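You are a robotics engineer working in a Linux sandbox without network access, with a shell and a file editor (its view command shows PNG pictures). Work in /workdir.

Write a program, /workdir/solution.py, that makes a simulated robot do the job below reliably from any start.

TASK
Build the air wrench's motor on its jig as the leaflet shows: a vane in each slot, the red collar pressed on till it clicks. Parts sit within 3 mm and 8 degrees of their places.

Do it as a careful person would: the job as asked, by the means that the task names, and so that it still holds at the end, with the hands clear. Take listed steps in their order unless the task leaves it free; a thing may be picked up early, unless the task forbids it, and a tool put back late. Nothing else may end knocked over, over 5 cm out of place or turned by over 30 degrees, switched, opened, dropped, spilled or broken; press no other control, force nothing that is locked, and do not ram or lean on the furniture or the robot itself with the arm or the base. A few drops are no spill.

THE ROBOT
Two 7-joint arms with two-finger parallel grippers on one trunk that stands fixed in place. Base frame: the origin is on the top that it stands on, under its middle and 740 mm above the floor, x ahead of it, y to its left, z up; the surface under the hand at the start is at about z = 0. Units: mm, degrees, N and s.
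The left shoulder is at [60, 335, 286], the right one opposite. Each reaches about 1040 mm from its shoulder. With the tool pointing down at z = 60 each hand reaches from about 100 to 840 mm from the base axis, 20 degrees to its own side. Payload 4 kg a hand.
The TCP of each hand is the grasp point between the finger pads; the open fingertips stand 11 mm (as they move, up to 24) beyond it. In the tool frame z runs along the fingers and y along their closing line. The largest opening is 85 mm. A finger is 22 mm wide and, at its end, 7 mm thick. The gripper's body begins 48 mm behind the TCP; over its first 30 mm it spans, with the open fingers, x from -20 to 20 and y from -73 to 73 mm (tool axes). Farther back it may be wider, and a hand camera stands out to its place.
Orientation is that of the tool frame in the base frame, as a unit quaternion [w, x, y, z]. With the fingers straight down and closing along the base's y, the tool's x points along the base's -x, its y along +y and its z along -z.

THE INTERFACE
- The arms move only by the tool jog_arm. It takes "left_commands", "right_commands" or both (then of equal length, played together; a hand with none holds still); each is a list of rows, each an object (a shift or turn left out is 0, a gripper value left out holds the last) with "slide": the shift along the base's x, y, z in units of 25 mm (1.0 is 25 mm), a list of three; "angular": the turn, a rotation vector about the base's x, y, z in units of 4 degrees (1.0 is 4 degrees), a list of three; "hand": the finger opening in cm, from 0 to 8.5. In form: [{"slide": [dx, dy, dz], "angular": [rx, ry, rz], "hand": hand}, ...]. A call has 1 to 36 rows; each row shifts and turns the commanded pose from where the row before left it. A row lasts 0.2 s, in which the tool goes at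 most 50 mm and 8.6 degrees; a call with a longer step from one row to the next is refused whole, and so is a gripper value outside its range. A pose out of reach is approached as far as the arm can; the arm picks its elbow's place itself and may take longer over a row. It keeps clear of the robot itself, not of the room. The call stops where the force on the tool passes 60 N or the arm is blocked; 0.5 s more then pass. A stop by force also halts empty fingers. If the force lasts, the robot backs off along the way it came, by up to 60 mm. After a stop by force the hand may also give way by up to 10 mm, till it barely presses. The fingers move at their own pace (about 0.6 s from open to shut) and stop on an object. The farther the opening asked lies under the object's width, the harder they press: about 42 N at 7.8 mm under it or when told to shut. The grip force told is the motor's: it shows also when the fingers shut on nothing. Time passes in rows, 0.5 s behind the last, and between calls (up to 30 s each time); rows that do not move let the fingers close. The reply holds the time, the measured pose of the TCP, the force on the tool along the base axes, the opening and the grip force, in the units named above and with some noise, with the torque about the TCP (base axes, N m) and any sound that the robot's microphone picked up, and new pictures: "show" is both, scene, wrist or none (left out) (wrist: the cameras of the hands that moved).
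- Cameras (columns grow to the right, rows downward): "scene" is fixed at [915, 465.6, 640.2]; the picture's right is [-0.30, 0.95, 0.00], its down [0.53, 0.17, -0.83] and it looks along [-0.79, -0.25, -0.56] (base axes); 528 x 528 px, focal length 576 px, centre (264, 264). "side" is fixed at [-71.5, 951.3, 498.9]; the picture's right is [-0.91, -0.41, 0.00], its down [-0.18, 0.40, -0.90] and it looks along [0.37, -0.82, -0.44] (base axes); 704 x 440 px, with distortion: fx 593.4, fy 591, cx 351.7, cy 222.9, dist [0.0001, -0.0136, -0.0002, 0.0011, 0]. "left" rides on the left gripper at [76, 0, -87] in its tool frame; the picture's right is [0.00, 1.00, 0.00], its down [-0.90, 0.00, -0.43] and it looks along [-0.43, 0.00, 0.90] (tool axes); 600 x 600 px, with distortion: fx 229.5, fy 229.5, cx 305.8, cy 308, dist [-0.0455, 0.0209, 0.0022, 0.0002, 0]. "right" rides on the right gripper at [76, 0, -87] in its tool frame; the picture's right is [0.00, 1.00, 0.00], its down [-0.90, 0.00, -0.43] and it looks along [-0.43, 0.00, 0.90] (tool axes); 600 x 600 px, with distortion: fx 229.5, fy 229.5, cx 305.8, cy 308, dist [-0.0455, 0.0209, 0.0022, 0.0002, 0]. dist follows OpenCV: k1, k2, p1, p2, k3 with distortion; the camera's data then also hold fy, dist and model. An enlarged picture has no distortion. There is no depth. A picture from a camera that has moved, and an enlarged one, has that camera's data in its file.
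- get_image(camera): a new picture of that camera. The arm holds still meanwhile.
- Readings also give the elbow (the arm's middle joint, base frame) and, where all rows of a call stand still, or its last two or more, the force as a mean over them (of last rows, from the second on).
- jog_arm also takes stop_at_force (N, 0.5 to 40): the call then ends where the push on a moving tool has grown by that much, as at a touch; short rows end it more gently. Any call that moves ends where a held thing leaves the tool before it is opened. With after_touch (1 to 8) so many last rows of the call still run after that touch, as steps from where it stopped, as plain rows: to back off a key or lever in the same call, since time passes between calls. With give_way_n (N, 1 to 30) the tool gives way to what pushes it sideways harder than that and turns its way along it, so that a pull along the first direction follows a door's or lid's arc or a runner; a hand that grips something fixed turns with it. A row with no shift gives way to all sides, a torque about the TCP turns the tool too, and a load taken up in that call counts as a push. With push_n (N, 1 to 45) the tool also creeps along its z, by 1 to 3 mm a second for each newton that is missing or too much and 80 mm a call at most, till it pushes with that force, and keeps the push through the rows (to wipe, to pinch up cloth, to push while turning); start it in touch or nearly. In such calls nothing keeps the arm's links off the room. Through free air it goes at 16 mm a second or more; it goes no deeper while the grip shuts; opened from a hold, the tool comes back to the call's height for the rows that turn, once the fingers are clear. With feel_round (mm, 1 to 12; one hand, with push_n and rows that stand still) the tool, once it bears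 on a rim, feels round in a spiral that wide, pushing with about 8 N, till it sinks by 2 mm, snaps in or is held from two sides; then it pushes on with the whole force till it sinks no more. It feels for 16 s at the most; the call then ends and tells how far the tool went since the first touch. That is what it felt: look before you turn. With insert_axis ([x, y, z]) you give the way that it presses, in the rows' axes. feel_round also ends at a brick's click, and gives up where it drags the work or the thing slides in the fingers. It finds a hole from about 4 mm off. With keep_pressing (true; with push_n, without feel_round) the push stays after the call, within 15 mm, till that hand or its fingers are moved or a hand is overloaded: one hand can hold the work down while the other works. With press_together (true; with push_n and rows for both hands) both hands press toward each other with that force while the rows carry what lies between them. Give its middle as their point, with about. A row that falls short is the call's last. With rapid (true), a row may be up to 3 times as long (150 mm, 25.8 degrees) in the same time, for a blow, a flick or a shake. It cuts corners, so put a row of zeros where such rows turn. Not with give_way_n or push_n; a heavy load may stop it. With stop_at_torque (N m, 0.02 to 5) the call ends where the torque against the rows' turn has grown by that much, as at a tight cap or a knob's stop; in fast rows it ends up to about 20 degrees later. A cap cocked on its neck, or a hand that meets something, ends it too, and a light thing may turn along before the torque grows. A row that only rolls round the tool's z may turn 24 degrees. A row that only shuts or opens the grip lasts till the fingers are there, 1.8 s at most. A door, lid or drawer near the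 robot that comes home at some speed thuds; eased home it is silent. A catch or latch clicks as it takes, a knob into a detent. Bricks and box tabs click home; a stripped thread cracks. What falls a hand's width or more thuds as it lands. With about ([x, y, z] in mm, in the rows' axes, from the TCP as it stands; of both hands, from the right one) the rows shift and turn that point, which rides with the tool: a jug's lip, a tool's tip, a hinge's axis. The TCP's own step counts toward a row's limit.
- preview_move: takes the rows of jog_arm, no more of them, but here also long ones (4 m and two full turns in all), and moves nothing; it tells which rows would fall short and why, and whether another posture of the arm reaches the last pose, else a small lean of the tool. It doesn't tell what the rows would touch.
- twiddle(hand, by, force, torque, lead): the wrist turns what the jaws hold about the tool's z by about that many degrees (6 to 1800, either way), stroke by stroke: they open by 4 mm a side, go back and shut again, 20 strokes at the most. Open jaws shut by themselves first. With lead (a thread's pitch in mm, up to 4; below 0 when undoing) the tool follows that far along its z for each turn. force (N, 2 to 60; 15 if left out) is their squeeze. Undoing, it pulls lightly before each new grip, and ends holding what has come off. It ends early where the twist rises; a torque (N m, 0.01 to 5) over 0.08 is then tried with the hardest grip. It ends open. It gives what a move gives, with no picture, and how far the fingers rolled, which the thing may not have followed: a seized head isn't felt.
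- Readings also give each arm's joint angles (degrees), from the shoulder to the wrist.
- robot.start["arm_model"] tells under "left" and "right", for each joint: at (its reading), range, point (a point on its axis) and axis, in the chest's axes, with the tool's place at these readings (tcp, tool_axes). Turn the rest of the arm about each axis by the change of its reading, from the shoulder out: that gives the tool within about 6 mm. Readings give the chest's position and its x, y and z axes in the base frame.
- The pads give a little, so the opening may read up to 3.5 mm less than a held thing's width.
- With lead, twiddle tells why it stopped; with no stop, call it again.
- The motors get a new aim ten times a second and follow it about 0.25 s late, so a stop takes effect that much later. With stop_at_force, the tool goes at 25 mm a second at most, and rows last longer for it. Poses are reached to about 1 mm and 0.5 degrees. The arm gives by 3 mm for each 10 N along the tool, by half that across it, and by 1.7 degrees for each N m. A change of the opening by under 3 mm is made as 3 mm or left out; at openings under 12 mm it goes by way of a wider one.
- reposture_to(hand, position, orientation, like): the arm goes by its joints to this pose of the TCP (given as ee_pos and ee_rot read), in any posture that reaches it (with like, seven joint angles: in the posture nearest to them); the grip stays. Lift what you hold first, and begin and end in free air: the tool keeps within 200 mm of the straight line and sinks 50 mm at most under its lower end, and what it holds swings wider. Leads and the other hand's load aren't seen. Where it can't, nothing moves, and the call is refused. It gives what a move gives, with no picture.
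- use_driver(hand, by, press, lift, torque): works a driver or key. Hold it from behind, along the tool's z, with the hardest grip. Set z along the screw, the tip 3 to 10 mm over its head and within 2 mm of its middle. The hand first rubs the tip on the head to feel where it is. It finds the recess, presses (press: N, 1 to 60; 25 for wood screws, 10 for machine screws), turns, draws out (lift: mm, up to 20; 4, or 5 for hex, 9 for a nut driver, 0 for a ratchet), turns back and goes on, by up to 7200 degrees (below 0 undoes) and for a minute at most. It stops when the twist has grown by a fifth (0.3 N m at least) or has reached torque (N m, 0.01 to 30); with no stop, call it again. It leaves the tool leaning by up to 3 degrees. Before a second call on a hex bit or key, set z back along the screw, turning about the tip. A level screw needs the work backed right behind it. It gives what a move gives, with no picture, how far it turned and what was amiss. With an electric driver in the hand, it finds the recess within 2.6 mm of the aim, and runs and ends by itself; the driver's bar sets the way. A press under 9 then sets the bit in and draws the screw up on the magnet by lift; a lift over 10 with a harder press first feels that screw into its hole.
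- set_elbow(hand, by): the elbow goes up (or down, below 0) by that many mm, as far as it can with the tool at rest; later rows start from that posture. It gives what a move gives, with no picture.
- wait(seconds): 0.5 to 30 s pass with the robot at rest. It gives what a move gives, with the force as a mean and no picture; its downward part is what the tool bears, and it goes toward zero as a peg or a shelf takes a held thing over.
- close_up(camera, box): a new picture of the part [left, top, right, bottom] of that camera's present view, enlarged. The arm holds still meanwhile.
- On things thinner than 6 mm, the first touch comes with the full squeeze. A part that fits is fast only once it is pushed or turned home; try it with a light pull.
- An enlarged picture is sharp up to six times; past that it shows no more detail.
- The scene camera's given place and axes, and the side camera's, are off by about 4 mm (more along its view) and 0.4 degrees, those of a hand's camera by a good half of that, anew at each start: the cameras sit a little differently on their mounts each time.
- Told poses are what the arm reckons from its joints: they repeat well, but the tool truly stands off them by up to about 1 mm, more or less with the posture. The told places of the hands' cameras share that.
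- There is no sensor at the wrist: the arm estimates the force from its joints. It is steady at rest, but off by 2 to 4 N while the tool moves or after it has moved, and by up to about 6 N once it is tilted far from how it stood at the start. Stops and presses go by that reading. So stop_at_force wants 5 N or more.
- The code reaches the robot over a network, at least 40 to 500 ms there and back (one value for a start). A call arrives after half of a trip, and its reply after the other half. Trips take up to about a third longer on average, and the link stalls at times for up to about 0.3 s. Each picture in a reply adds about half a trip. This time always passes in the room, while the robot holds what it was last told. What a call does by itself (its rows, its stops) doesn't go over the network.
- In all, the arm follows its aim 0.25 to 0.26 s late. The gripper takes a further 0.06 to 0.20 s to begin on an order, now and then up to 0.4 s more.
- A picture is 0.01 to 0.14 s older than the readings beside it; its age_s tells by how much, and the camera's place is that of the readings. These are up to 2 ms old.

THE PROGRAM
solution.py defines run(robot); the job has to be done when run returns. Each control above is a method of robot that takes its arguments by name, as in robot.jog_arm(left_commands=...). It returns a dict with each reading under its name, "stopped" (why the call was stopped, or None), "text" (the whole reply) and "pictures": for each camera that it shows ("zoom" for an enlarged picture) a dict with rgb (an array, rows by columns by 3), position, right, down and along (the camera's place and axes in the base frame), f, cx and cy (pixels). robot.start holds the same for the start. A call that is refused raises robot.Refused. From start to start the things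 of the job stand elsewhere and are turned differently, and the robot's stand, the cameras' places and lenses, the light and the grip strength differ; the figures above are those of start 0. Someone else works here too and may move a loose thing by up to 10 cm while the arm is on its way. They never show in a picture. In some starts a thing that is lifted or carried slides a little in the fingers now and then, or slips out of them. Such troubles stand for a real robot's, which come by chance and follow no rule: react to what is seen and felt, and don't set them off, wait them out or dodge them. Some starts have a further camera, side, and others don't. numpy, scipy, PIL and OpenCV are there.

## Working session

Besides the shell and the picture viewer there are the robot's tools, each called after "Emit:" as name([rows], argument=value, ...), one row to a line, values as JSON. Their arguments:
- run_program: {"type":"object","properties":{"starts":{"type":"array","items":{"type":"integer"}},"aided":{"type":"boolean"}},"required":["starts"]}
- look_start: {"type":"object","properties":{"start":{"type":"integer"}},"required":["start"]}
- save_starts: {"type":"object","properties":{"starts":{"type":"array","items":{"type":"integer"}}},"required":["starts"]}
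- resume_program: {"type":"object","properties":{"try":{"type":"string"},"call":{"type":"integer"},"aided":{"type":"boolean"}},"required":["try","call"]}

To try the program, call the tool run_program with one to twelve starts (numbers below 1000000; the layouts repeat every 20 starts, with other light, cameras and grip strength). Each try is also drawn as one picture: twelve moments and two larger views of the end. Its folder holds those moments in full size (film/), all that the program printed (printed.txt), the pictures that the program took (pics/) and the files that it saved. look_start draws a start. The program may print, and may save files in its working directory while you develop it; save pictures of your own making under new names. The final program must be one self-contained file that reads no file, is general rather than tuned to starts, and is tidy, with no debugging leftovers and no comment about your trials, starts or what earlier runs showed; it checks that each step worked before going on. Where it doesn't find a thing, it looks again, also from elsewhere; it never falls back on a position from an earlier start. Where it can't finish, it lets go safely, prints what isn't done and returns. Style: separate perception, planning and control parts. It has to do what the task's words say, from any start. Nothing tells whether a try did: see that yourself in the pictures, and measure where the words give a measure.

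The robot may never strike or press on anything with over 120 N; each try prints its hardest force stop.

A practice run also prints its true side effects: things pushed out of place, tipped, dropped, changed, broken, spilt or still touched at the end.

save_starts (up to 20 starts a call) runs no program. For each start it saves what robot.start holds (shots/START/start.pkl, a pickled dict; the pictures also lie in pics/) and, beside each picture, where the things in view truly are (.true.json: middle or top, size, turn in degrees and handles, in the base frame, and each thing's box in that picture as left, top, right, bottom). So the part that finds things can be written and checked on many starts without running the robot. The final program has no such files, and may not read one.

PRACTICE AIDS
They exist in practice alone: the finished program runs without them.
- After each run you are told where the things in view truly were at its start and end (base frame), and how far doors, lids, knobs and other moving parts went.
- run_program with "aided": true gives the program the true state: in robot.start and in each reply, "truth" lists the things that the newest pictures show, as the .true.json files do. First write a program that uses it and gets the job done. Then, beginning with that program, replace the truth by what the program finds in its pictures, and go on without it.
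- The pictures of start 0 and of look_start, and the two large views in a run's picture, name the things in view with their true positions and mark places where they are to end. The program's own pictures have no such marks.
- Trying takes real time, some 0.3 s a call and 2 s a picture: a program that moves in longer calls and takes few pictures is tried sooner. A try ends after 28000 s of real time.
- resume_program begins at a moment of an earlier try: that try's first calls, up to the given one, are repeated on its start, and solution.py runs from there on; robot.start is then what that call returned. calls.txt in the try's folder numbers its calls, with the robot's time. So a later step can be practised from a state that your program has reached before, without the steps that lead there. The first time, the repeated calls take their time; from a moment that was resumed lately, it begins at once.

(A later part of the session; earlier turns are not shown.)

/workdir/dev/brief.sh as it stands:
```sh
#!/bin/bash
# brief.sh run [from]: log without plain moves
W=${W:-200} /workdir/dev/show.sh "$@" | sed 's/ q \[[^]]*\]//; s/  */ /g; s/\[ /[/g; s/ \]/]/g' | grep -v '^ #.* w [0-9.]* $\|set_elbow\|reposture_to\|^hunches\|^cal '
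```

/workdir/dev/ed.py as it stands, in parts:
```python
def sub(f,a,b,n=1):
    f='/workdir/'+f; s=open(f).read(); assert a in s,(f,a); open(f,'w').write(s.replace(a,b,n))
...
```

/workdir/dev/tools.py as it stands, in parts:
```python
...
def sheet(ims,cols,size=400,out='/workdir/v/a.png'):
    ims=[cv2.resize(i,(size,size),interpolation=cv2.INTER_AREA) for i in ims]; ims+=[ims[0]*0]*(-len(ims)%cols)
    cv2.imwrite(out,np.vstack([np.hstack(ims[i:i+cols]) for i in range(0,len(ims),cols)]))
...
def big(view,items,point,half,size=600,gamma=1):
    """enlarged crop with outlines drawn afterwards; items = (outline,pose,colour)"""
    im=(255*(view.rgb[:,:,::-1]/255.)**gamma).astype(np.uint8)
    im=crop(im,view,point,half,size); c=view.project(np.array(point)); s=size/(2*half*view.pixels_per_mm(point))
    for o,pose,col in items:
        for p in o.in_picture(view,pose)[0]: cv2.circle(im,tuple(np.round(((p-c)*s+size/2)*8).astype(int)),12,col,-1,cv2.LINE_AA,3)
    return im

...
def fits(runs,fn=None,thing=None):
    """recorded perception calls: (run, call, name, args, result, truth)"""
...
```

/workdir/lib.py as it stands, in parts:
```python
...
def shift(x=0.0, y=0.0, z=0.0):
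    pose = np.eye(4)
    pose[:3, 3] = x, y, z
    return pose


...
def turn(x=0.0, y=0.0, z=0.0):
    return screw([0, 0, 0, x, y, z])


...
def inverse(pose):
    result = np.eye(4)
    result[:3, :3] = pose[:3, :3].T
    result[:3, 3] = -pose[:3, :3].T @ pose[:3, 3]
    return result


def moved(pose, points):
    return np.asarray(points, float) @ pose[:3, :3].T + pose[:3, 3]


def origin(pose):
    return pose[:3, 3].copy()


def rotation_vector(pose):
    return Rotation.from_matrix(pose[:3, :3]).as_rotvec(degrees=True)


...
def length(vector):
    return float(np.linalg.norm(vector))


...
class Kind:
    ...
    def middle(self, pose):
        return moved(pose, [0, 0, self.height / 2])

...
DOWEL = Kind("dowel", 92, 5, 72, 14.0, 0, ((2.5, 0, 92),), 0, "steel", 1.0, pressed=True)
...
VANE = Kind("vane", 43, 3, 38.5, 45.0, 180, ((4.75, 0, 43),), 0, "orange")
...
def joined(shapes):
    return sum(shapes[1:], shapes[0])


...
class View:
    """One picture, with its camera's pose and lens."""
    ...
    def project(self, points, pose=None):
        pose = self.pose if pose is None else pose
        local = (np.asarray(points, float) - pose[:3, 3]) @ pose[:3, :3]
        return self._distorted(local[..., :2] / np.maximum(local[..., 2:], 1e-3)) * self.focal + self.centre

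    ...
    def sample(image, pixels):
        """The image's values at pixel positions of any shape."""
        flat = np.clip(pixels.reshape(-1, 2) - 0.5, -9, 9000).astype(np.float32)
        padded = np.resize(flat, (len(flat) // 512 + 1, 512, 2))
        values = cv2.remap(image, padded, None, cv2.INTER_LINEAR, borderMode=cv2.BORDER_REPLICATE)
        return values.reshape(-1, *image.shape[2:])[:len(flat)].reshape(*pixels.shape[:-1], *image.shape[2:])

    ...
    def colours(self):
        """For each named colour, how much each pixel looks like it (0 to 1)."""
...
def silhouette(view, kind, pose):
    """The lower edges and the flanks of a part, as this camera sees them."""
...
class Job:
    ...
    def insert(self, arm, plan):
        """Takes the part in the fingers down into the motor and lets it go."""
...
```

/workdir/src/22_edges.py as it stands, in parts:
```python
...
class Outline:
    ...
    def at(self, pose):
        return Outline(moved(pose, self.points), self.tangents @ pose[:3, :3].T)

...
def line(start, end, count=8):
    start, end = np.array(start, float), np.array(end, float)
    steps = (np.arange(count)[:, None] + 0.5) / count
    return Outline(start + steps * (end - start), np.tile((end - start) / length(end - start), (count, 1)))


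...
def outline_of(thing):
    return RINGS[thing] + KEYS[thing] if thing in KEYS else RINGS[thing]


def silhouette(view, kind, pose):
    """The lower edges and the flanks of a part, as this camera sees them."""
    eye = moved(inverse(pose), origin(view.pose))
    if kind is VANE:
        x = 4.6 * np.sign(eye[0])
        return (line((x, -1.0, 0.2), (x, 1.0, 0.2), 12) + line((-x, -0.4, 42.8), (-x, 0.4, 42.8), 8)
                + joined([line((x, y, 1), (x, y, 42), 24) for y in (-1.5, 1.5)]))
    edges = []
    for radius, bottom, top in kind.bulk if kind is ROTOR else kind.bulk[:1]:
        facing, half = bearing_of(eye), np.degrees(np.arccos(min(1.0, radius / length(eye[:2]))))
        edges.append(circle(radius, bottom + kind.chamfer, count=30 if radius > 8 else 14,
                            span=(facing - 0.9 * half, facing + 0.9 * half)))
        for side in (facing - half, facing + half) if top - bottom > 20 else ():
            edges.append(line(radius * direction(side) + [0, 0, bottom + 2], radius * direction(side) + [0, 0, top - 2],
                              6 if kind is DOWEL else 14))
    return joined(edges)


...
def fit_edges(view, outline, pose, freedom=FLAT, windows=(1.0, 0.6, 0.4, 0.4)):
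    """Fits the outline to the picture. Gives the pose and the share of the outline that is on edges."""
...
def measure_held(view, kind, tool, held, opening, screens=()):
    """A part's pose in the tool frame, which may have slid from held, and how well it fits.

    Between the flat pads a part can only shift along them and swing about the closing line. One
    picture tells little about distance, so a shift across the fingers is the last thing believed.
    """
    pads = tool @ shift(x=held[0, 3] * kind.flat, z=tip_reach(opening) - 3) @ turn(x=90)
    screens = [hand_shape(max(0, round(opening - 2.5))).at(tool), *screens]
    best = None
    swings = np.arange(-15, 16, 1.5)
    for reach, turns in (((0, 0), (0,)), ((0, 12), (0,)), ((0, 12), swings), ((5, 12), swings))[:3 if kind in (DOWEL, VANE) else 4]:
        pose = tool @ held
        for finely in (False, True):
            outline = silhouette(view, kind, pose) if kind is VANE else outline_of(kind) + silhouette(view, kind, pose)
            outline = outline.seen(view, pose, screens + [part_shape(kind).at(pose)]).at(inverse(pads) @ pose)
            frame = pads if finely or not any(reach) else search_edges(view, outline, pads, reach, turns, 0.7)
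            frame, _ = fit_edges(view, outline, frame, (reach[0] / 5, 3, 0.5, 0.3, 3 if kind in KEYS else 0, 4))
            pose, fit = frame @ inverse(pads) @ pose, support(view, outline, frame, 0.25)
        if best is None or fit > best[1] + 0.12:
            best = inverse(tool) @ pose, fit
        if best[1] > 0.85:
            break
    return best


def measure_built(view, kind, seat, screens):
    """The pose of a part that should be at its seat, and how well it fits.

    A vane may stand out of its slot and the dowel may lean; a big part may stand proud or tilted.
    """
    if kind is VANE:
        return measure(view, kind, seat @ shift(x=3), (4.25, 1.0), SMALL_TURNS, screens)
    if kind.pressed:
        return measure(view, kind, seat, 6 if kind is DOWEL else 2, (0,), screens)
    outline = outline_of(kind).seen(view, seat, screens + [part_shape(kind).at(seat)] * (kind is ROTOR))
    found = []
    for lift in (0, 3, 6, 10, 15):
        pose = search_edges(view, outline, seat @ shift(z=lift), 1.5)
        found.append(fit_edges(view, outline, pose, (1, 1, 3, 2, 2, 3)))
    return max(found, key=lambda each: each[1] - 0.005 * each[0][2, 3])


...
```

```bash
cd /workdir && cat src/24_fallen.py; cat dev/tools.py; cat dev/b.sh; cat build.py; cat slips.sh res.sh
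```

```text
# ======================================================================================
# Perception: parts that have fallen, and may lie or lean anyhow
# ======================================================================================

class Evidence:
    """What a picture says for and against a part being there, given the scenery that is known.

    The scenery is a list of shapes, each with the colour that it shows.
    """

    def __init__(self, view, kind, scenery, cells=150):
        self.view, self.kind, self.stride = view, kind, len(view.rgb) / cells
        eye, ticks = origin(view.pose), (np.arange(cells) + 0.5) * self.stride
        rays = view.rays(np.stack(np.meshgrid(ticks, ticks), axis=-1).reshape(-1, 2))
        ranges = np.array([shape.ranges(eye, rays) for shape, _ in scenery] + [eye[2] / np.maximum(-rays[:, 2], 0.05)])
        behind = np.array([colour for _, colour in scenery] + ["mat"])[ranges.argmin(axis=0)].reshape(cells, cells)
        self.ranges = ranges.min(axis=0).reshape(cells, cells).astype(np.float32)
        self.hits = eye + self.ranges[..., None] * rays.reshape(cells, cells, 3)

        def shown(colour):
            return cv2.resize(view.colours[colour], (cells, cells), interpolation=cv2.INTER_AREA)

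        self.expected = np.max([cv2.dilate(np.float32(behind == colour), np.ones((5, 5))) * shown(colour)
                                for colour in np.unique(behind)], axis=0)
        like = shown(kind.colour)
        self.votes = np.maximum(like - self.expected, 0) - (1 - like)    # from -1 (against) to 1 (for)

    def suspects(self):
        """The places of blobs that nothing known accounts for and that could be the part, likeliest first."""
        count, labels = cv2.connectedComponents(cv2.morphologyEx(np.uint8(self.votes > 0.2), cv2.MORPH_CLOSE, np.ones((3, 3))))
        depths = (self.hits - origin(self.view.pose)) @ self.view.pose[:3, 2]
        areas = (self.stride / self.view.focal[0]) ** 2 * depths ** 3 / self.ranges
        found = []
        for blob in (labels == label for label in range(1, count)):
            size = areas[blob].sum() / outside_of(self.kind)[2]
            if 0.12 < size < 4:
                inner, outer = (cv2.dilate(np.uint8(blob), np.ones((span, span))) for span in (5, 9))
                if self.expected[outer > inner].mean() > 0.7:
                    found.append((abs(np.log(size)), np.median(self.hits[blob], axis=0)))
        return [place for _, place in sorted(found, key=lambda each: each[0])]

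    def votes_at(self, points, blur):
        """The votes for these points, smoothed over blur mm, and whether the camera sees the points."""
        sigma = blur * self.view.pixels_per_mm(points.reshape(-1, 3)[0]) / self.stride
        pixels = self.view.project(points)
        layers = View.sample(np.dstack([cv2.GaussianBlur(self.votes, (0, 0), sigma), self.ranges]), pixels / self.stride)
        seen = np.linalg.norm(points - origin(self.view.pose), axis=-1) < layers[..., 1] + 3
        return layers[..., 0], seen & self.view.shows(pixels)

    def weigh(self, spots, normals, blur):
        """For each way that the part might lie: the votes within its silhouette, and how much of that is seen."""
        toward = origin(self.view.pose) - spots.mean(axis=1)
        facing = np.maximum(np.einsum("npk,nk->np", normals, toward / np.linalg.norm(toward, axis=1, keepdims=True)), 0)
        votes, seen = self.votes_at(spots, blur)
        return (facing * seen * votes).mean(axis=1), (facing * seen).mean(axis=1)

    def overflow(self, pose):
        """The share of a band around the part's silhouette that looks like the part, too."""
        size, silhouettes = np.ones(2) * 3 * self.view.pixels_per_mm(origin(pose)) / self.stride, np.zeros(self.votes.shape, np.uint8)
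        for outline in part_shape(self.kind).at(pose).outlines:
            cv2.fillConvexPoly(silhouettes, cv2.convexHull(np.int32(self.view.project(outline) / self.stride)), 1)
        inner, outer = (cv2.dilate(silhouettes, np.ones(np.int32(span * size) | 1)) for span in (1.3, 3.3))
        return float(np.mean(self.votes[outer > inner] > 0.2)) if inner.any() else 0.0


@lru_cache(maxsize=None)
def outside_of(kind, count=300):
    """Spots all over a part's outside (from its middle), the normals there, and the mean area of its silhouette."""
    shape = part_shape(kind)
    low, high = shape.points.min(axis=0), shape.points.max(axis=0)
    spots = np.random.default_rng(0).uniform(low, high, (40000, 3))
    skin = (abs(shape.distances(spots) + 0.25) < 0.25) & (np.hypot(spots[:, 0], spots[:, 1]) >= kind.bore)
    spots = spots[skin][:count]
    normals = np.stack([shape.distances(spots + 0.01 * axis) - shape.distances(spots) for axis in np.eye(3)], axis=1) / 0.01
    return spots - [0, 0, kind.height / 2], normals, skin.mean() * np.prod(high - low) / 0.5 / 4


def find_fallen(evidence, kind, around):
    """The part's pose near this place that agrees best with all the evidence, and how well (0 to 1).

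    The poses are bred: the best of each round are shaken, ever more gently, to give the next.
    """
    rng, (spots, normals, area) = np.random.default_rng(0), outside_of(kind)
    size = np.linalg.norm(spots, axis=1).max()
    cloud = around + rng.uniform(-1, 1, (60000, 3)) * [size + 20, size + 20, size + 45]
    cloud = cloud[cloud[:, 2] > 0]
    shares = [np.where(seen, (votes + 1) / 2, 0.1) for votes, seen in (each.votes_at(cloud, np.sqrt(area) / 4) for each in evidence)]
    middles = cloud[rng.choice(np.argsort(-np.prod(shares, axis=0))[:60], 5000)]
    turns = Rotation.from_quat(rng.normal(size=(len(middles), 4)))
    for shake in np.geomspace(5.0, 0.25, 16):
        matrices = turns.as_matrix().transpose(0, 2, 1)
        offsets = spots @ matrices
        middles[:, 2] = np.maximum(middles[:, 2], 0.2 - offsets[..., 2].min(axis=1))
        weighed = [each.weigh(offsets + middles[:, None], normals @ matrices, max(0.5, shake / 2)) for each in evidence]
        votes, seen = np.sum(weighed, axis=0)
        best = np.argsort(-votes - min(0.9, shake / 2) * seen)[:40]
        pose, fit = shift(*middles[best[0]]), votes[best[0]] / (seen[best[0]] + 0.03)
        pose[:3, :3] = turns[best[0]].as_matrix()
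        parents = rng.choice(best, 900)
        vigour = shake * rng.uniform(0.2, 1.0, (900, 1)) ** 2
        middles = middles[parents] + vigour * rng.normal(size=(900, 3))
        spin = vigour * rng.normal(size=(900, 3)) / [size, size, max(kind.bulk)[0]] * 2
        turns = turns[parents] * Rotation.from_rotvec(spin)
        if not kind.reversible:
            turns = turns * Rotation.from_rotvec(np.outer(rng.random(900) < 0.1, [np.pi, 0, 0]))
    pose = pose @ shift(z=-kind.height / 2)
    return pose, fit - max(each.overflow(pose) for each in evidence)


def squared(kind, pose):
    """The pose turned about the part's axis till its y, or a vane's x if that is nearer, is level."""
    roll = -bearing_of([pose[2, 0], -pose[2, 1]])
    return pose @ turn(z=wrapped(roll, 90 if kind is VANE else 180))


def settled(kind, pose, views, solids):
    """Makes the most of a pose that silhouettes gave: which way up the part is, and what it rests on."""
    middle = kind.middle(pose)
    if tilt_of(pose) > 90 and kind is not ROTOR:
        pose = kind.turned_over(pose)
    lean = tilt_of(pose)
    if lean < 6:
        pose = upright(middle, heading(pose)) @ shift(z=-kind.height / 2)
    else:
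        pose = squared(kind, pose)
        if abs(lean - 90) < 5:
            level = np.cross(pose[:3, 2], [0, 0, 1])
            pose = shift(*middle) @ turn(*((lean - 90) * level / length(level))) @ shift(*-middle) @ pose
    bottom = part_shape(kind).at(pose).bottom
    tops = [0.0] + [outline[:, 2].max() for solid, gap in zip(solids, part_shape(kind).at(pose).gaps(solids))
                    for outline in solid.outlines if gap < 2.5 and abs(wrapped(lean, 90)) < 6]
    lift = min((top - bottom for top in tops), key=abs)
    pose = raised(pose, lift * (abs(lift) < 2.8))
    if kind in KEYS and (lean < 6 or kind.flat):
        found, fit = max((measure(view, kind, pose, 4, any_turns(kind), solids) for view in views), key=lambda each: each[1])
        return found if fit > GOOD_FIT or not kind.flat else kind.turned_over(pose)
    return pose
import sys,json,glob,time; sys.path.insert(0,'/workdir')
from lib import *
np.set_printoptions(precision=2,suppress=True,linewidth=170)
def pic(f):
    d=json.load(open(f.replace('.png','.json'))); d['rgb']=cv2.imread(f)[:,:,::-1].copy(); return d
def draw(view,outline,pose,im=None,col=(0,255,0)):
    im=view.rgb[:,:,::-1].copy() if im is None else im
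    for p in outline.in_picture(view,pose)[0]: cv2.circle(im,tuple(np.round((p-.5)*8).astype(int)),8,col,-1,cv2.LINE_AA,3)
    return im
def sheet(ims,cols,size=400,out='/workdir/v/a.png'):
    ims=[cv2.resize(i,(size,size),interpolation=cv2.INTER_AREA) for i in ims]; ims+=[ims[0]*0]*(-len(ims)%cols)
    cv2.imwrite(out,np.vstack([np.hstack(ims[i:i+cols]) for i in range(0,len(ims),cols)]))
def truth(s):
    T={}
    for f in glob.glob(f'/workdir/shots/{s%20}/pics/*.true.json'):
        for t in json.load(open(f))['things']: T[t['name']]=t
    d=T['long dowel']; jig=upright([*d['centre'][:2],0],d['yaw']+90)@shift(-70,-150)
    return T,jig
def ortho(v,P,z,half,res=.2):
    gx=np.arange(-half[0],half[0],res)+res/2; gy=np.arange(-half[1],half[1],res)+res/2
    X,Y=np.meshgrid(gx,gy); pts=moved(P,np.dstack([X,Y,X*0+z]))
    return View.sample(v.rgb,v.project(pts))[:,:,::-1].copy()
def shapefit(views,poses,build,p0,names,free=(0,1,5),win=(.9,.5,.35),show=None):
    """joint fit of shape parameters and per-view pose"""
    n=len(p0); k=len(free); x=np.r_[p0,np.zeros(k*len(views))]
    def P(x,i):
        m=np.zeros(6); m[list(free)]=x[n+k*i:n+k*i+k]; return poses[i]@screw(m)
    for w in win:
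        E=[]
        for i,v in enumerate(views):
            o=build(*x[:n]); px,nm=o.in_picture(v,P(x,i)); sc=v.pixels_per_mm(moved(P(x,i),o.points[0])); off,wt=edge_offsets(v,px,nm,max(2,w*sc)); E.append((px+off[:,None]*nm,nm,wt,sc))
        def err(x):
            o=build(*x[:n]); return np.concatenate([((v.project(moved(P(x,i),o.points))-e[0])*e[1]).sum(1)*e[2]/e[3]/.08 for i,(v,e) in enumerate(zip(views,E))]+[(x-np.r_[p0,np.zeros(k*len(views))])/2])
        x=least_squares(err,x,loss='cauchy').x
    print(dict(zip(names.split(),np.round(x[:n],2).tolist()))); o=build(*x[:n])
    for i,v in enumerate(views): print('  ',origin(P(x,i)),round(heading(P(x,i)),1),round(support(v,o,P(x,i),.25),2))
    return [draw(v,o,P(x,i)) for i,v in enumerate(views)]
import pickle
def at_state(run,call,side,picture):
    """view, tool pose, state for a picture taken after this checkpoint"""
    folder=glob.glob(f'/workdir/runs/{run}*')[0]
    st=pickle.load(open(f'{folder}/state_{call:04d}.pkl','rb')); d,load,corr,mat=st['arms'][side]
    v=View(pic(f'{folder}/pics/{picture:03d}_zoom.png'),corr,mat)
    class R: pass
    r=R(); r.start=pickle.load(open(st['start'],'rb')); arm=Arm(r,side)
    return v,v.told@inverse(arm.camera.mount),st
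def crop(im,view,point,half,size=600):
    c=view.project(np.array(point)); h=half*view.pixels_per_mm(point); s=size/(2*h)
    return cv2.warpAffine(im,np.array([[s,0,size/2-s*(c[0]-.5)],[0,s,size/2-s*(c[1]-.5)]]),(size,size),flags=cv2.INTER_CUBIC)
def big(view,items,point,half,size=600,gamma=1):
    """enlarged crop with outlines drawn afterwards; items = (outline,pose,colour)"""
    im=(255*(view.rgb[:,:,::-1]/255.)**gamma).astype(np.uint8)
    im=crop(im,view,point,half,size); c=view.project(np.array(point)); s=size/(2*half*view.pixels_per_mm(point))
    for o,pose,col in items:
        for p in o.in_picture(view,pose)[0]: cv2.circle(im,tuple(np.round(((p-c)*s+size/2)*8).astype(int)),12,col,-1,cv2.LINE_AA,3)
    return im

KINDS={k.name:k for k in (DOWEL,BRONZE,ROTOR,CYLINDER,VANE,ALLOY,BEARING,COLLAR)}
def _real(x):
    if isinstance(x,list): return [_real(e) for e in x]
    if isinstance(x,tuple) and x and isinstance(x[0],str):
        if x[0]=='view': v=View(pic(x[1]),x[2],x[3]); v.file=x[1]; return v
        if x[0]=='kind': return KINDS[x[1]]
        if x[0]=='shape': return Shape(x[1],x[2],x[3],[np.zeros((1,3))])
        if x[0]=='hunch': return Hunch(_real(x[1]),x[2],x[-1])
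        if x[0]=='evidence': return Evidence(_real(x[1]),_real(x[2]),[(_real(s),c) for s,c in x[3]],x[4])
    if isinstance(x,tuple) and x==LOOSE: return LOOSE
    return x
def fits(runs,fn=None,thing=None):
    """recorded perception calls: (run, call, name, args, result, truth)"""
    for f in sorted(glob.glob(f'/workdir/runs/{runs}*/fits.pkl')):
        with open(f,'rb') as s:
            while True:
                try: name,n,args,res,tr=pickle.load(s)
                except EOFError: break
                t=args[1][1] if args[1][0]=='hunch' else args[1]; t=t if isinstance(t,str) else t[1]
                if (fn is None or name==fn) and (thing is None or t.startswith(thing)): yield f.split('/')[-2],n,name,_real(args),res,tr
#!/bin/bash
# b.sh RUN [from]: shortest log
/workdir/dev/brief.sh "$@" | grep -v '^mark\|^ref\|^ #' | sed 's/ cpu \([0-9]*\).*/ cpu \1/' | cut -c1-${W:-170}
"""build.py            -> clean solution.py ; build.py spy [x] -> with logging and dev hooks"""
import glob,sys,re
text=''.join(open(f).read() for f in sorted(glob.glob('/workdir/src/*.py')))
open('/workdir/lib.py','w').write(text+'\n\ndef note(*a): print(*a) if VERBOSE[0] else 0\nVERBOSE=[0]\ndef checkpoint(j): return 0\ndef true_offset(*a): return 0\ndef reference(*a): return 0\n')
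if len(sys.argv)==1: text=re.sub(r'(?m)^ +note\(.*\n','',text)
for extra in sys.argv[1:]: text+='\n\n'+open(f'/workdir/dev/{extra}.py').read()
compile(text,'solution.py','exec'); open('/workdir/solution.py','w').write(text)
#!/bin/bash
# slips.sh RUN CALL nparts 'plan'   (one injected slip per part, practice only)
cd /workdir; sed -e "s/folder, call = .*/folder, call = '$1', $2; _SLIP['plan'] = $4/" -e "s/STOP_AFTER/${3:-99}/g" dev/resume.py > dev/r_.py; python3 build.py spy slip r_
#!/bin/bash
# res.sh RUN CALL [parts]
cd /workdir; sed -e "s/folder, call = .*/folder, call = '$1', $2/" -e "s/STOP_AFTER/${3:-99}/g" dev/resume.py > dev/r_.py; python3 build.py spy r_
```

```bash
cd /workdir && cat dev/spy.py; cat dev/slip.py; ls runs | tail -5; dev/b.sh 034 | grep -n "^hold\|SETBACK\|== " | cut -c1-200 | head -80
```

```text
import os as _os, json as _json, pickle as _pickle, glob as _glob, time as _time
np.set_printoptions(precision=2, suppress=True, linewidth=200)
_LOG = open("log.txt", "a")
def say(*a):
    print(*[round(float(x), 2) if isinstance(x, (float, np.floating)) else x for x in a], file=_LOG, flush=True)
note = say
_SPY = [None]
def checkpoint(job):
    spy = _SPY[0]
    state = dict(fixtures=job.bench.fixtures, parts=[(p.pose, None, p.built, p.inserted) for p in job.bench.parts], busy=job.crew.busy, last_seen=job.last_seen, misses=job.misses,
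                 start={k: v for k, v in spy.start.items() if k != "truth"}, arms={})
    for side, arm in job.crew.arms.items():
        d = {k: v for k, v in arm.__dict__.items() if k not in ("robot", "camera", "reach", "load")}
        state["arms"][side] = (d, None if arm.load is None else job.bench.parts.index(arm.load), arm.camera.correction, arm.camera.latest.mat)
    if spy.saved_start: state["start"] = spy.saved_start
    else:
        import os; _pickle.dump(state["start"], open("start.pkl", "wb")); state["start"] = spy.saved_start = os.path.abspath("start.pkl")
    _pickle.dump(state, open(f"state_{spy.n:04d}.pkl", "wb"))
    jig = job.bench.jig
    near = " ".join("%s(%.0f,%.0f,%.0f y%.0f t%.0f)" % (t['name'].split()[-1][:3] if 'plate' not in t['name'] else t['name'][:3], *moved(inverse(jig), t['centre']), wrapped(t['yaw'] + 90 - heading(jig)), t['tilt']) for t in getattr(spy, "last_truth", []) if np.hypot(*(np.array(t['centre']) - origin(jig))[:2]) < 40)
    return f"@{spy.n} cpu {_time.process_time():.0f} {near}"
def revive(robot, folder, call):
    state = _pickle.load(open(_glob.glob(f"/workdir/runs/{folder}*")[0] + f"/state_{call:04d}.pkl", "rb"))
    robot.start = _pickle.load(open(state["start"], "rb")); robot.n = call; robot.saved_start = state["start"]
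    job = Job(robot); job.bench.fixtures = state["fixtures"]; job.crew.busy = state["busy"]; job.last_seen = state["last_seen"]; job.old_misses = state.get("misses")
    for p, s in zip(job.bench.parts, state["parts"]): p.pose, _, p.built, p.inserted = (*s, s[2])[:4]
    for side, (d, load, correction, mat) in state["arms"].items():
        arm = job.crew.arms[side]; arm.__dict__.update(d); arm.load = None if load is None else job.bench.parts[load]
        arm.camera.correction = correction; arm.camera.latest.mat = mat
    return job
class Spy:
    def __init__(self, robot):
        self._r, self.start, self.n, self.saved_start = robot, robot.start, 0, None
        self.Refused = robot.Refused
        self.note(robot.start); _SPY[0] = self
    def note(self, reply):
        if reply.get("truth"):
            self.last_truth = reply["truth"]["things"] if isinstance(reply["truth"], dict) else reply["truth"]
    def __getattr__(self, name):
        def call(**kw):
            try: reply = getattr(self._r, name)(**kw)
            except self.Refused as e: say("  REFUSED", name, e); raise
            self.n += 1
            self.note(reply)
            for cam, p in (reply.get("pictures") or {}).items(): p["file"] = _os.path.abspath(max(_glob.glob(f"pics/*_{cam}.png"), key=lambda f: int(f[5:].split("_")[0])))
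            side = "left" if "left_commands" in kw else "right"
            if name == "jog_arm":
                rows = kw[f"{side}_commands"]
                extra = [l for l in reply["text"].split("\n") if not l.startswith(("stopped", "left_", "right_", "t:", "chest", "left joints", "right joints"))]
                say(f"  #{self.n} t{reply['t']} {side[0]} n{len(rows)}", {k: v for k, v in kw.items() if "commands" not in k} or "", rows[0].get("hand", ""),
                    reply[f"{side}_ee_pos"], "F", reply[f"{side}_wrist_force"], "g", reply[f"{side}_grasp_force"], "w", reply[f"{side}_gripper_width"],
                    "q", np.round(reply[f"{side}_joint angles"]).astype(int).tolist(), (reply["stopped"] or "").replace("the force on the tool changed by as much as was asked; the commanded pose now lies on the row's line, as far along as the tool got","TOUCH"), extra or "")
            elif name == "preview_move":
                say(f"  #{self.n} preview", reply["text"][:300]) if "fall short" in reply["text"] else 0
            elif "hand" in kw:
                h=kw["hand"]; say(f"  #{self.n} t{reply['t']} {name}", kw.get("by",""), reply[f"{h}_ee_pos"], "q", np.round(reply[f"{h}_joint angles"]).astype(int).tolist(), reply["stopped"] or "")
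            else:
                say(f"  #{self.n} {name}", sorted(_glob.glob("pics/*.png"))[-1:])
            return reply
        return call
_plain_run = run
def run(robot):
    _plain_run(Spy(robot))

def true_offset(kind, pose, tool):
    """true middle minus measured middle, in tool axes, and the true tilt"""
    middle = origin(pose @ shift(z=kind.height / 2))
    found = [t for t in getattr(_SPY[0], "last_truth", []) if kind.name.split()[0] in t["name"] and not (kind is ROTOR and "bearing" in t["name"])]
    if not found: return None
    t = min(found, key=lambda t: length(t["centre"] - middle))
    return np.round((t["centre"] - middle) @ tool[:3, :3], 1).tolist(), t["tilt"]


def reference(job, arm):
    kind = arm.load.kind
    return None
    middle, radius = part_shape(kind).at(arm.pose @ arm.held).ball
    held, fit = measure_held(arm.camera.close(middle, min(2 * radius + 25, 100)), kind, arm.pose, arm.held, arm.opening)
    return origin(held) - origin(arm.held), rotation_vector(held @ inverse(arm.held)), round(float(fit), 2)

_view_init = View.__init__
def _init(self, picture, correction, mat=None):
    _view_init(self, picture, correction, mat); self.source = (picture.get("file"), correction, self.mat)
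View.__init__ = _init
def _plain(x):
    if isinstance(x, View): return ("view", *x.source)
    if isinstance(x, Kind): return ("kind", x.name)
    if isinstance(x, Shape): return ("shape", x.frames, x.halves, x.rounds)
    if isinstance(x, Hunch): return ("hunch", _plain(x.thing), x.pose, x.score)
    if isinstance(x, Evidence): return ('evidence', _plain(x.view), _plain(x.kind), [(_plain(s), c) for s, c in x.scenery], len(x.votes))
    if isinstance(x, list): return [_plain(each) for each in x]
    return x
_REC = open("fits.pkl", "ab"); _DEPTH = [0]
def _recorded(function):
    def call(*args):
        _DEPTH[0] += 1
        try: result = function(*args)
        finally: _DEPTH[0] -= 1
        if not _DEPTH[0]:
            _pickle.dump((function.__name__, _SPY[0].n, [_plain(a) for a in args], result, getattr(_SPY[0], "last_truth", None)), _REC); _REC.flush()
        return result
    return call
measure_held, measure_built, find_fallen, recognise = map(_recorded, (measure_held, measure_built, find_fallen, recognise))
_ev_init, _ev_suspects = Evidence.__init__, Evidence.suspects
def _einit(self, view, kind, scenery, cells=150):
    _ev_init(self, view, kind, scenery, cells); self.scenery = scenery
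def suspects(evidence, kind): return _ev_suspects(evidence)
suspects = _recorded(suspects)
Evidence.__init__, Evidence.suspects = _einit, lambda self: suspects(self, self.kind)
_measure = measure
def _measure5(view, thing, guess, reach, turns, screens, freedom): return _measure(view, thing, guess, reach, turns, screens, freedom)
_measure5.__name__ = "measure"
_measure5 = _recorded(_measure5)
def measure(view, thing, guess, reach, turns, screens=(), freedom=FLAT): return _measure5(view, thing, guess, reach, turns, screens, freedom)


_SLIP = dict(left=None, plan=[], had=[])
_plain_jog, _plain_take = Arm.jog, Job.take
def _take(self, part):
    arm = _plain_take(self, part)
    _SLIP["job"] = self
    _SLIP["left"] = _SLIP["plan"].pop(0) if _SLIP["plan"] and part not in _SLIP["had"] else None
    _SLIP["had"].append(part)
    return arm
def _jog(self, poses, opening=None, **options):
    """practice only: lets go when the load's path has come within so many mm of the end of its way"""
    if self.load is not None and _SLIP["left"] is not None:
        seat = _SLIP["job"].bench.seat(self.load)
        where, amount = _SLIP["left"]
        for k, pose in enumerate(poses):
            p = origin(pose @ self.held); off = length((p - origin(seat))[:2])
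            if (where == "far" and off < amount) or (where == "over" and off < 3 and p[2] < amount) or (where == "up" and p[2] > amount):
                _SLIP["left"] = None
                load, self.load = self.load, None
                _plain_jog(self, poses[:k + 1], opening, **options)
                _plain_jog(self, [self.aim], self.opening + 4); _plain_jog(self, [self.aim], 0)
                self.load = load
                self.robot.get_image(camera="scene"); a = self.robot.last_truth; self.robot.get_image(camera=self.side)
                jig = _SLIP["job"].bench.jig
                seen = {tuple(t["centre"]): t for t in a + self.robot.last_truth if load.kind.name.split()[0] in t["name"]}
                note("== INJECTED", load.kind.name, where, amount, "from", moved(inverse(jig), p).round(), "->", [(moved(inverse(jig), c).round().astype(int).tolist(), t["tilt"]) for c, t in seen.items() if not (abs(c[2] - 30) < 1.5 and t["tilt"] < 5)])
                raise Setback("it slipped out of the fingers")
    return _plain_jog(self, poses, opening, **options)
Arm.jog, Job.take = _jog, _take
030_start4
031_start4
032_start1
033_start1
034_start1
1:== vane 30 @199 cpu 1
4:== INJECTED vane up 60 from [-45. -271. 72.] -> [([-45,-269,30],5)]
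5:SETBACK it slipped out of the fingers
6:== vane 30 @216 cpu 1
11:hold [-5.9 1.25 49.83] moved [2.24 1.25 -13.18] [-1.55 3.59 0.01] fit 0.53 true ([0.9,0.0,10.9],1) tilt 3.79
12:SETBACK it has slid too far in the fingers
13:== vane 30 @243 cpu 6
16:== vane 30 @249 cpu 6
19:hold [-8.47 1.28 63.33] moved [-0.6 1.28 0.47] [-1.29 -0.84 -0.] fit 1.0 true ([-0.0,-0.3,-0.8],2) tilt 1.76
22:== vane -30 @275 cpu 7
25:== INJECTED vane far 45 from [-13. -35. 104.] -> [([-1,-202,2],90),([10,7,67],0)]
26:SETBACK it slipped out of the fingers
27:== vane -30 @291 cpu 8
34:== vane -30 @322 cpu 13
37:hold [-12.71 -0.13 51.31] moved [-5.21 -0.13 -12.38] [1.71 -7.11 0.] fit 0.57 true ([2.2,2.0,12.4],173) tilt 7.26
38:SETBACK it didn't go in
39:== vane -30 @342 cpu 14
40:hold [-12.46 -0.3 51.98] moved [0.26 -0.17 0.67] [0.05 0.49 0.] fit 0.66 true ([2.4,2.2,11.3],168) tilt 0.5
41:SETBACK it has slid too far in the fingers
42:== vane -30 @346 cpu 14
45:== vane -30 @353 cpu 15
48:SETBACK it isn't where it was
49:== vane -30 @358 cpu 15
56:== vane -30 @388 cpu 20
59:hold [-10.22 0.3 65.51] moved [-1.97 0.3 1.94] [0.03 -2.68 -0.] fit 1.0 true ([0.8,0.2,-3.2],0) tilt 2.43
62:== vane 90 @413 cpu 21
65:hold [-10.15 -0.35 67.38] moved [-2.1 -0.35 4.7] [0.3 -2.83 0.] fit 1.0 true ([1.1,0.1,-4.4],0) tilt 2.67
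66:== INJECTED vane far 40 from [0. -11. 117.] -> [([-34,-70,2],90),([11,-6,67],0),([10,7,67],0)]
67:SETBACK it slipped out of the fingers
68:== vane 90 @433 cpu 21
73:SETBACK the fingers didn't close on it
74:== vane 90 @457 cpu 26
81:== vane 90 @487 cpu 32
88:== vane 90 @516 cpu 37
91:hold [-9.31 0.07 65.68] moved [-1.25 0.07 2.8] [0.02 -1.71 -0.] fit 1.0 true ([1.0,-0.1,-2.9],0) tilt 2.04
94:== vane -90 @541 cpu 38
97:== INJECTED vane far 30 from [3. -26. 128.] -> [([-118,-42,2],90),([0,14,67],0),([11,-6,67],0),([10,7,67],0)]
98:SETBACK it slipped out of the fingers
99:== vane -90 @557 cpu 38
106:== vane -90 @588 cpu 42
109:SETBACK it isn't where it was
110:== vane -90 @593 cpu 42
117:== vane -90 @627 cpu 47
120:hold [-9.38 0.28 65.06] moved [-1.51 0.28 1.88] [-0.1 -2.07 -0.] fit 1.0 true ([0.2,-0.5,-2.1],180) tilt 2.07
```

```bash
cd /workdir && cat > /tmp/a.py <<'E'
import sys; sys.path.insert(0,'dev')
from tools import *
ims=[]
for run,n,name,args,res,tr in fits('034','measure_held','vane'):
    view,kind,tool,held,opening,screens=args
    pose=tool@res[0]; p0=tool@held
    print(n,view.file.split('/')[-1],origin(held),origin(res[0])-origin(held),res[1])
    ims.append(big(view,[(silhouette(view,kind,p0),p0,(255,0,0)),(silhouette(view,kind,pose),pose,(0,255,0))],kind.middle(p0),32,600))
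sheet(ims[:8],4,480)
E
python3 /tmp/a.py
```

```text
243 279_zoom.png [-8.14  0.   63.01] [  2.24   1.25 -13.18] 0.526902973651886
261 298_zoom.png [-7.88  0.   62.86] [-0.6   1.28  0.47] 1.0
335 376_zoom.png [-7.5   0.   63.69] [ -5.21  -0.13 -12.38] 0.573882520198822
346 388_zoom.png [-12.71  -0.13  51.31] [ 0.26 -0.17  0.67] 0.6583643555641174
401 446_zoom.png [-8.25  0.   63.57] [-1.97  0.3   1.94] 1.0
426 472_zoom.png [-8.05  0.   62.68] [-2.1  -0.35  4.7 ] 1.0
528 578_zoom.png [-8.06  0.   62.89] [-1.25  0.07  2.8 ] 1.0
640 693_zoom.png [-7.87  0.   63.18] [-1.51  0.28  1.88] 1.0
```

View /workdir/v/a.png

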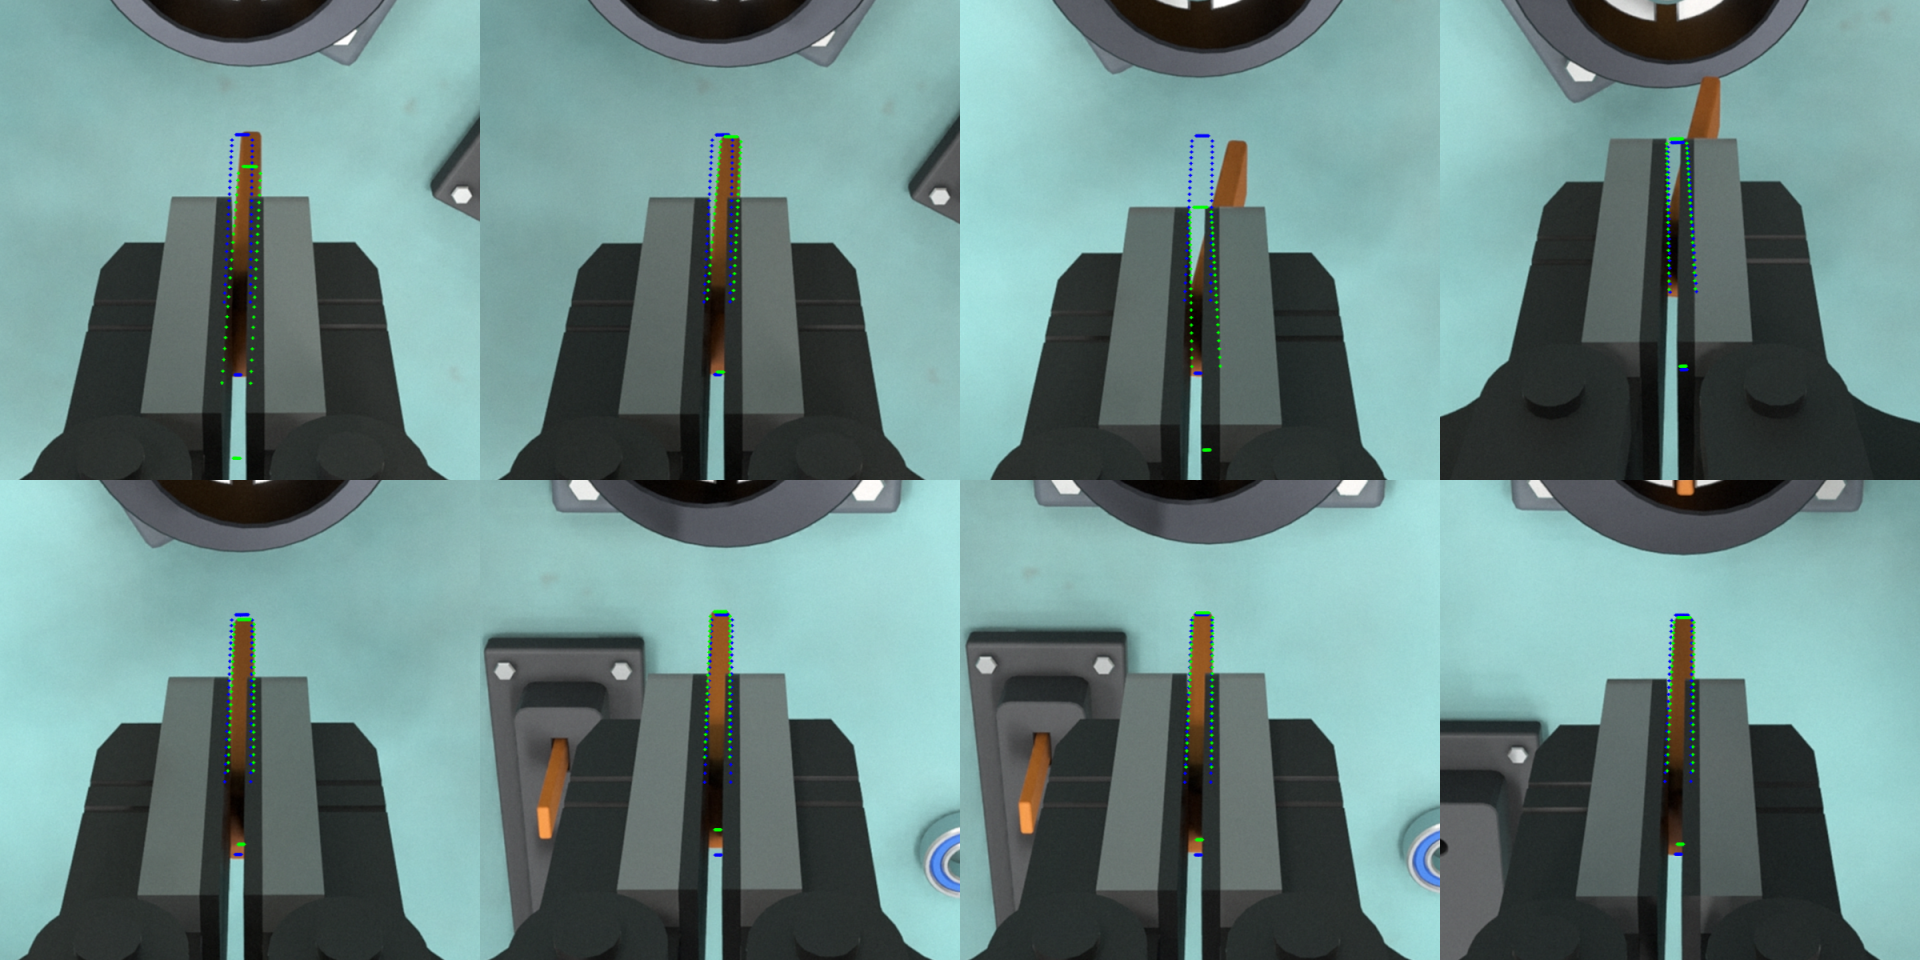

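```bash
cd /workdir && awk '/@291 /,/@342 /' runs/034_start1/log.txt | grep -v "close_up\|get_image" | sed 's/q \[.*\] //' | cut -c1-190 | tail -42
```

```text
  #305 t442.9 l n1   [228.5, 119.1, 150.1] F [0.4, 0.6, 0.3] g 0.0 w 12.0  
inspect vane [294.25 -43.86  -0.  ] -> [294.23 -42.28   1.5 ] axis [ 0.18 -0.98 -0.  ] y [-0.  0. -1.] fit 0.81 true ([-0.2, 0.3, 0.5], 90)
plan left 8.9 lean 35 55 width 9.5 23.5 goal [ 375.59 -119.62    0.  ] 0
  #308 t450.1 l n10  2.35 [297.0, -59.4, 154.0] F [0.2, -0.2, 0.5] g 0.1 w 23.9  
  #309 t451.6 l n4   [297.7, -59.8, 42.6] F [1.1, -0.7, 1.3] g 0.1 w 23.9  
  #311 t453.4 l n4   [297.5, -59.9, 35.2] F [0.3, -0.6, 2.0] g 0.2 w 23.9  
  #312 t455.6 l n8 {'stop_at_force': 7.0}  [297.5, -59.8, 26.2] F [-1.3, -0.4, 6.1] g 0.1 w 23.9  
touch False at -1.1 advance 0.34
  #313 t456.6 l n1   [297.4, -59.8, 26.2] F [-0.9, -1.0, 2.2] g 0.1 w 23.9  
  #314 t457.9 l n1  0.0 [297.7, -59.8, 26.7] F [-0.8, -1.0, 1.9] g 38.1 w 9.7  
ref None
  #315 t459.4 l n4   [297.8, -59.4, 46.9] F [0.2, -0.8, 1.2] g 37.5 w 9.7  
put down [ 375.55 -119.62    0.01] 0 lean 55
  #317 t465.1 l n22   [375.7, -94.5, 71.5] F [2.9, 0.8, -3.1] g 37.7 w 9.7  
  #318 t468.1 set_elbow 99.65 [375.7, -94.4, 71.0] 
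  #319 t469.1 l n1   [376.0, -93.7, 51.6] F [2.4, 0.6, -1.3] g 37.5 w 9.7  
  #320 t471.2 l n8 {'stop_at_force': 7.0}  [376.2, -94.4, 39.3] F [2.3, 1.8, -0.4] g 37.9 w 9.7 stopped in row 7 (left hand): TOUCH 
lowered [ 376.3  -119.74    0.04] [ 375.55 -119.62    0.01]
  #321 t472.4 l n1  1.85 [376.1, -94.4, 39.2] F [2.1, 1.8, -1.3] g 0.1 w 18.4  
  #322 t475.5 l n12   [375.9, -94.2, 150.9] F [1.2, 0.8, -3.3] g 0.0 w 18.4  
== vane -30 @322 cpu 13 dow(23,1,60 y-29 t1) bro(0,-0,38 y1 t0) rot(0,1,73 y1 t0) cyl(0,1,66 y-0 t0) van(10,7,67 y120 t0)
plan left 22.7 lean 0 0 width 3 17.0 goal [304.92 154.39  70.  ] 0
  #324 t483.0 l n26  1.7 [382.8, -119.5, 154.2] F [0.1, 0.5, -0.4] g 0.1 w 18.4  
  #325 t484.4 l n3   [383.0, -119.5, 82.2] F [-0.7, 1.3, 0.6] g 0.0 w 18.4  
confirm [ 376.2  -119.71    0.01] -180.05 was [ 375.55 -119.62    0.01] -179.85 fit 1.0 colours 1.0
  #328 t486.4 l n4   [383.7, -119.7, 74.0] F [-0.3, 0.8, 1.5] g 0.0 w 18.4  
  #329 t488.2 l n5 {'stop_at_force': 7.0}  [383.7, -119.5, 63.7] F [0.1, 1.5, 1.1] g 0.0 w 18.4  
  #330 t489.3 l n1  0.0 [383.7, -119.6, 63.7] F [0.1, 1.6, 1.1] g 33.0 w 2.9  
ref None
  #331 t490.8 l n4   [384.3, -119.2, 83.5] F [0.5, 1.0, 1.0] g 32.4 w 2.9  
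  #333 t495.7 l n19   [276.7, 171.2, 192.0] F [0.1, 0.0, 0.4] g 32.5 w 2.9  
  #334 t496.6 l n1   [277.1, 170.3, 185.4] F [-0.3, 0.6, 2.3] g 32.5 w 2.9  
hold [-12.71  -0.13  51.31] moved [ -5.21  -0.13 -12.38] [ 1.71 -7.11  0.  ] fit 0.57 true ([2.2, 2.0, 12.4], 173) tilt 7.26
mark rotor [0.49 0.17 0.  ] 0.48 fit 0.94
  #337 t499.2 l n5   [311.6, 152.8, 187.3] F [-1.3, 0.8, 0.7] g 32.6 w 2.9  
  #338 t501.1 l n6 {'stop_at_force': 7.0}  [311.2, 152.8, 179.0] F [-0.6, 0.6, 2.0] g 32.8 w 2.9  
  #339 t503.7 l n13 {'stop_at_force': 7.0}  [312.0, 153.1, 153.1] F [-1.1, 1.7, 1.7] g 32.0 w 2.9 stopped in row 9 (left hand): TOUCH 
  #340 t504.9 l n8 {'stop_at_force': 7.0}  [311.9, 152.8, 153.1] F [-1.1, 0.7, 2.1] g 32.5 w 2.9 stopped in row 2 (left hand): TOUCH 
  #341 t506.4 l n4   [311.7, 153.3, 156.1] F [-0.7, 0.3, 1.3] g 32.3 w 2.9  
  #342 t507.9 l n4   [311.5, 153.1, 175.0] F [-0.1, 0.3, 1.1] g 32.4 w 2.9  
SETBACK it didn't go in
== vane -30 @342 cpu 14 dow(23,1,60 y-29 t1) bro(0,-0,38 y1 t0) rot(0,1,73 y1 t0) cyl(0,1,66 y-0 t0) van(12,-9,132 y-119 t168) van(10,7,67 y120 t0)
```

```bash
cd /workdir && cat dev/ed.py && cat > /tmp/e.py <<'E'
import sys; sys.path.insert(0,'dev')
from ed import *
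f='src/22_edges.py'
sub(f,'''    """The lower edges and the flanks of a part, as this camera sees them."""
    eye = moved(inverse(pose), origin(view.pose))
    if kind is VANE:
        x = 4.6 * np.sign(eye[0])
        return (line((x, -1.0, 0.2), (x, 1.0, 0.2), 12) + line((-x, -0.4, 42.8), (-x, 0.4, 42.8), 8)
                + joined([line((x, y, 1), (x, y, 42), 24) for y in (-1.5, 1.5)]))
    edges = []
''','''    """The lower edges and the flanks of a round part, as this camera sees them."""
    eye, edges = moved(inverse(pose), origin(view.pose)), []
''')
sub(f,'''    pads = tool @ shift(x=held[0, 3] * kind.flat''','''    if kind is VANE:
        return measure_held_vane(view, tool, held)
    pads = tool @ shift(x=held[0, 3] * kind.flat''')
sub(f,'[:3 if kind in (DOWEL, VANE) else 4]','[:3 if kind is DOWEL else 4]')
sub(f,'''            outline = silhouette(view, kind, pose) if kind is VANE else outline_of(kind) + silhouette(view, kind, pose)
''','''            outline = outline_of(kind) + silhouette(view, kind, pose)
''')
sub(f,'''def measure_built(''','''def measure_held_vane(view, tool, held):
    """The same for a vane, which is seen edge on and may lean across the pads as well.

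    Its upper end tells how far it has slid, and its lower end which way it points.
    """
    pose, pivot = tool @ held, shift(z=VANE.height - 2)
    near = 4.6 * np.sign(moved(inverse(pose), origin(view.pose))[0])

    def find_end(edge, inward, shifts):
        """The shift after which the vane's colour shows on the inner side of the edge only."""
        def share(spots):
            return View.sample(view.colours[VANE.colour], view.project(moved(pose, spots[None] + shifts[:, None]))).mean(axis=1)

        score = np.mean([share(edge.points + k * inward) - share(edge.points - k * inward) for k in (0.3, 0.6, 1.0)], axis=0)
        return shifts[np.argmax(score - 0.01 * np.linalg.norm(shifts, axis=1))]

    top = line((-near, -0.4, 42.8), (-near, 0.4, 42.8), 12)
    foot = line((near, -1.0, 0.2), (near, 1.0, 0.2), 16) + joined([line((near, y, 1), (near, y, 13), 10) for y in (-1.5, 1.5)])
    pose = pose @ shift(*find_end(top, np.array([0, 0, -1.6]), np.outer(np.arange(-8, 10, 0.2), [0, 0, 1])))
    for reach in (9.0, 1.5):
        ticks = np.linspace(-reach, reach, 37)
        inward = np.where(foot.points[:, 2:] < 0.5, [0, 0, 2.5], -0.8 * foot.points * [0, 1, 0])
        x, y, _ = np.degrees(find_end(foot, inward, np.array(list(product(ticks, ticks, [0])))) / pivot[2, 3])
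        pose = pose @ pivot @ turn(x=y, y=-x) @ inverse(pivot)
    frame, fit = fit_edges(view, (top + foot).at(inverse(pivot)), pose @ pivot, (0, 0.2, 3, 4, 4, 0), (0.5, 0.4))
    return inverse(tool) @ frame @ inverse(pivot), fit


def measure_built(''')
E
python3 /tmp/e.py && python3 build.py spy && cat > /tmp/a.py <<'E'
import sys; sys.path.insert(0,'dev')
from tools import *
ims=[]
for run,n,name,args,res,tr in fits(sys.argv[1],'measure_held','vane'):
    view,kind,tool,held,opening,screens=args
    h,fit=measure_held(*args)
    pose=tool@h; p0=tool@held
    t=min([t for t in tr or [] if 'vane' in t['name']],key=lambda t:length(t['centre']-kind.middle(pose)),default=None)
    print(run,n,origin(h)-origin(held),rotation_vector(h@inverse(held)),round(fit,2),'old',origin(res[0])-origin(held), 'true',t and ((t['centre']-kind.middle(pose))@tool[:3,:3],t['tilt']))
    x=4.6*np.sign(moved(inverse(pose),origin(view.pose))[0]); o=line((x,-1,.2),(x,1,.2),12)+line((-x,-.4,42.8),(-x,.4,42.8),8)+joined([line((x,y,1),(x,y,42),24) for y in (-1.5,1.5)])
    ims.append(big(view,[(o,pose,(0,255,0))],kind.middle(p0),24,600))
sheet(ims[:8],4,400)
E
cp /tmp/a.py dev/held_vane.py; python3 /tmp/a.py 034
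```

```text
def sub(f,a,b,n=1):
    f='/workdir/'+f; s=open(f).read(); assert a in s,(f,a); open(f,'w').write(s.replace(a,b,n))
def between(f,start,end,new):
    f='/workdir/'+f; s=open(f).read(); a=s.index(start); b=s.index(end,a) if end else len(s); open(f,'w').write(s[:a]+new+s[b:])
034_start1 243 [ 0.72  1.45 -0.38] [-1.5   1.01 -0.01] 1.0 old [  2.24   1.25 -13.18] true (array([ 1.47, -0.18, -1.83]), 1)
034_start1 261 [-0.37  1.3   0.07] [-1.39 -0.51 -0.  ] 1.0 old [-0.6   1.28  0.47] true (array([-0.15, -0.29, -0.42]), 2)
034_start1 335 [-0.43  5.5  -0.9 ] [-7.72 -0.61 -0.01] 0.98 old [ -5.21  -0.13 -12.38] true (array([-0.16, -0.08,  0.91]), 173)
034_start1 346 [10.1   5.01 -0.3 ] [-6.31 14.17 -0.45] 0.61 old [ 0.26 -0.17  0.67] true (array([-2.34, -0.55, 12.18]), 168)
034_start1 401 [-0.46  0.38 -0.71] [-0.36 -0.65  0.  ] 1.0 old [-1.97  0.3   1.94] true (array([ 0.07,  0.25, -0.5 ]), 0)
034_start1 426 [-0.17 -0.32  1.28] [ 0.43 -0.24 -0.  ] 1.0 old [-2.1  -0.35  4.7 ] true (array([ 0.12, -0.01, -0.98]), 0)
034_start1 528 [0.05 0.13 0.48] [-0.17  0.07  0.  ] 1.0 old [-1.25  0.07  2.8 ] true (array([ 0.36, -0.09, -0.62]), 0)
034_start1 640 [-0.4   0.34 -0.09] [-0.4  -0.56  0.  ] 1.0 old [-1.51  0.28  1.88] true (array([-0.33, -0.42, -0.09]), 180)
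```

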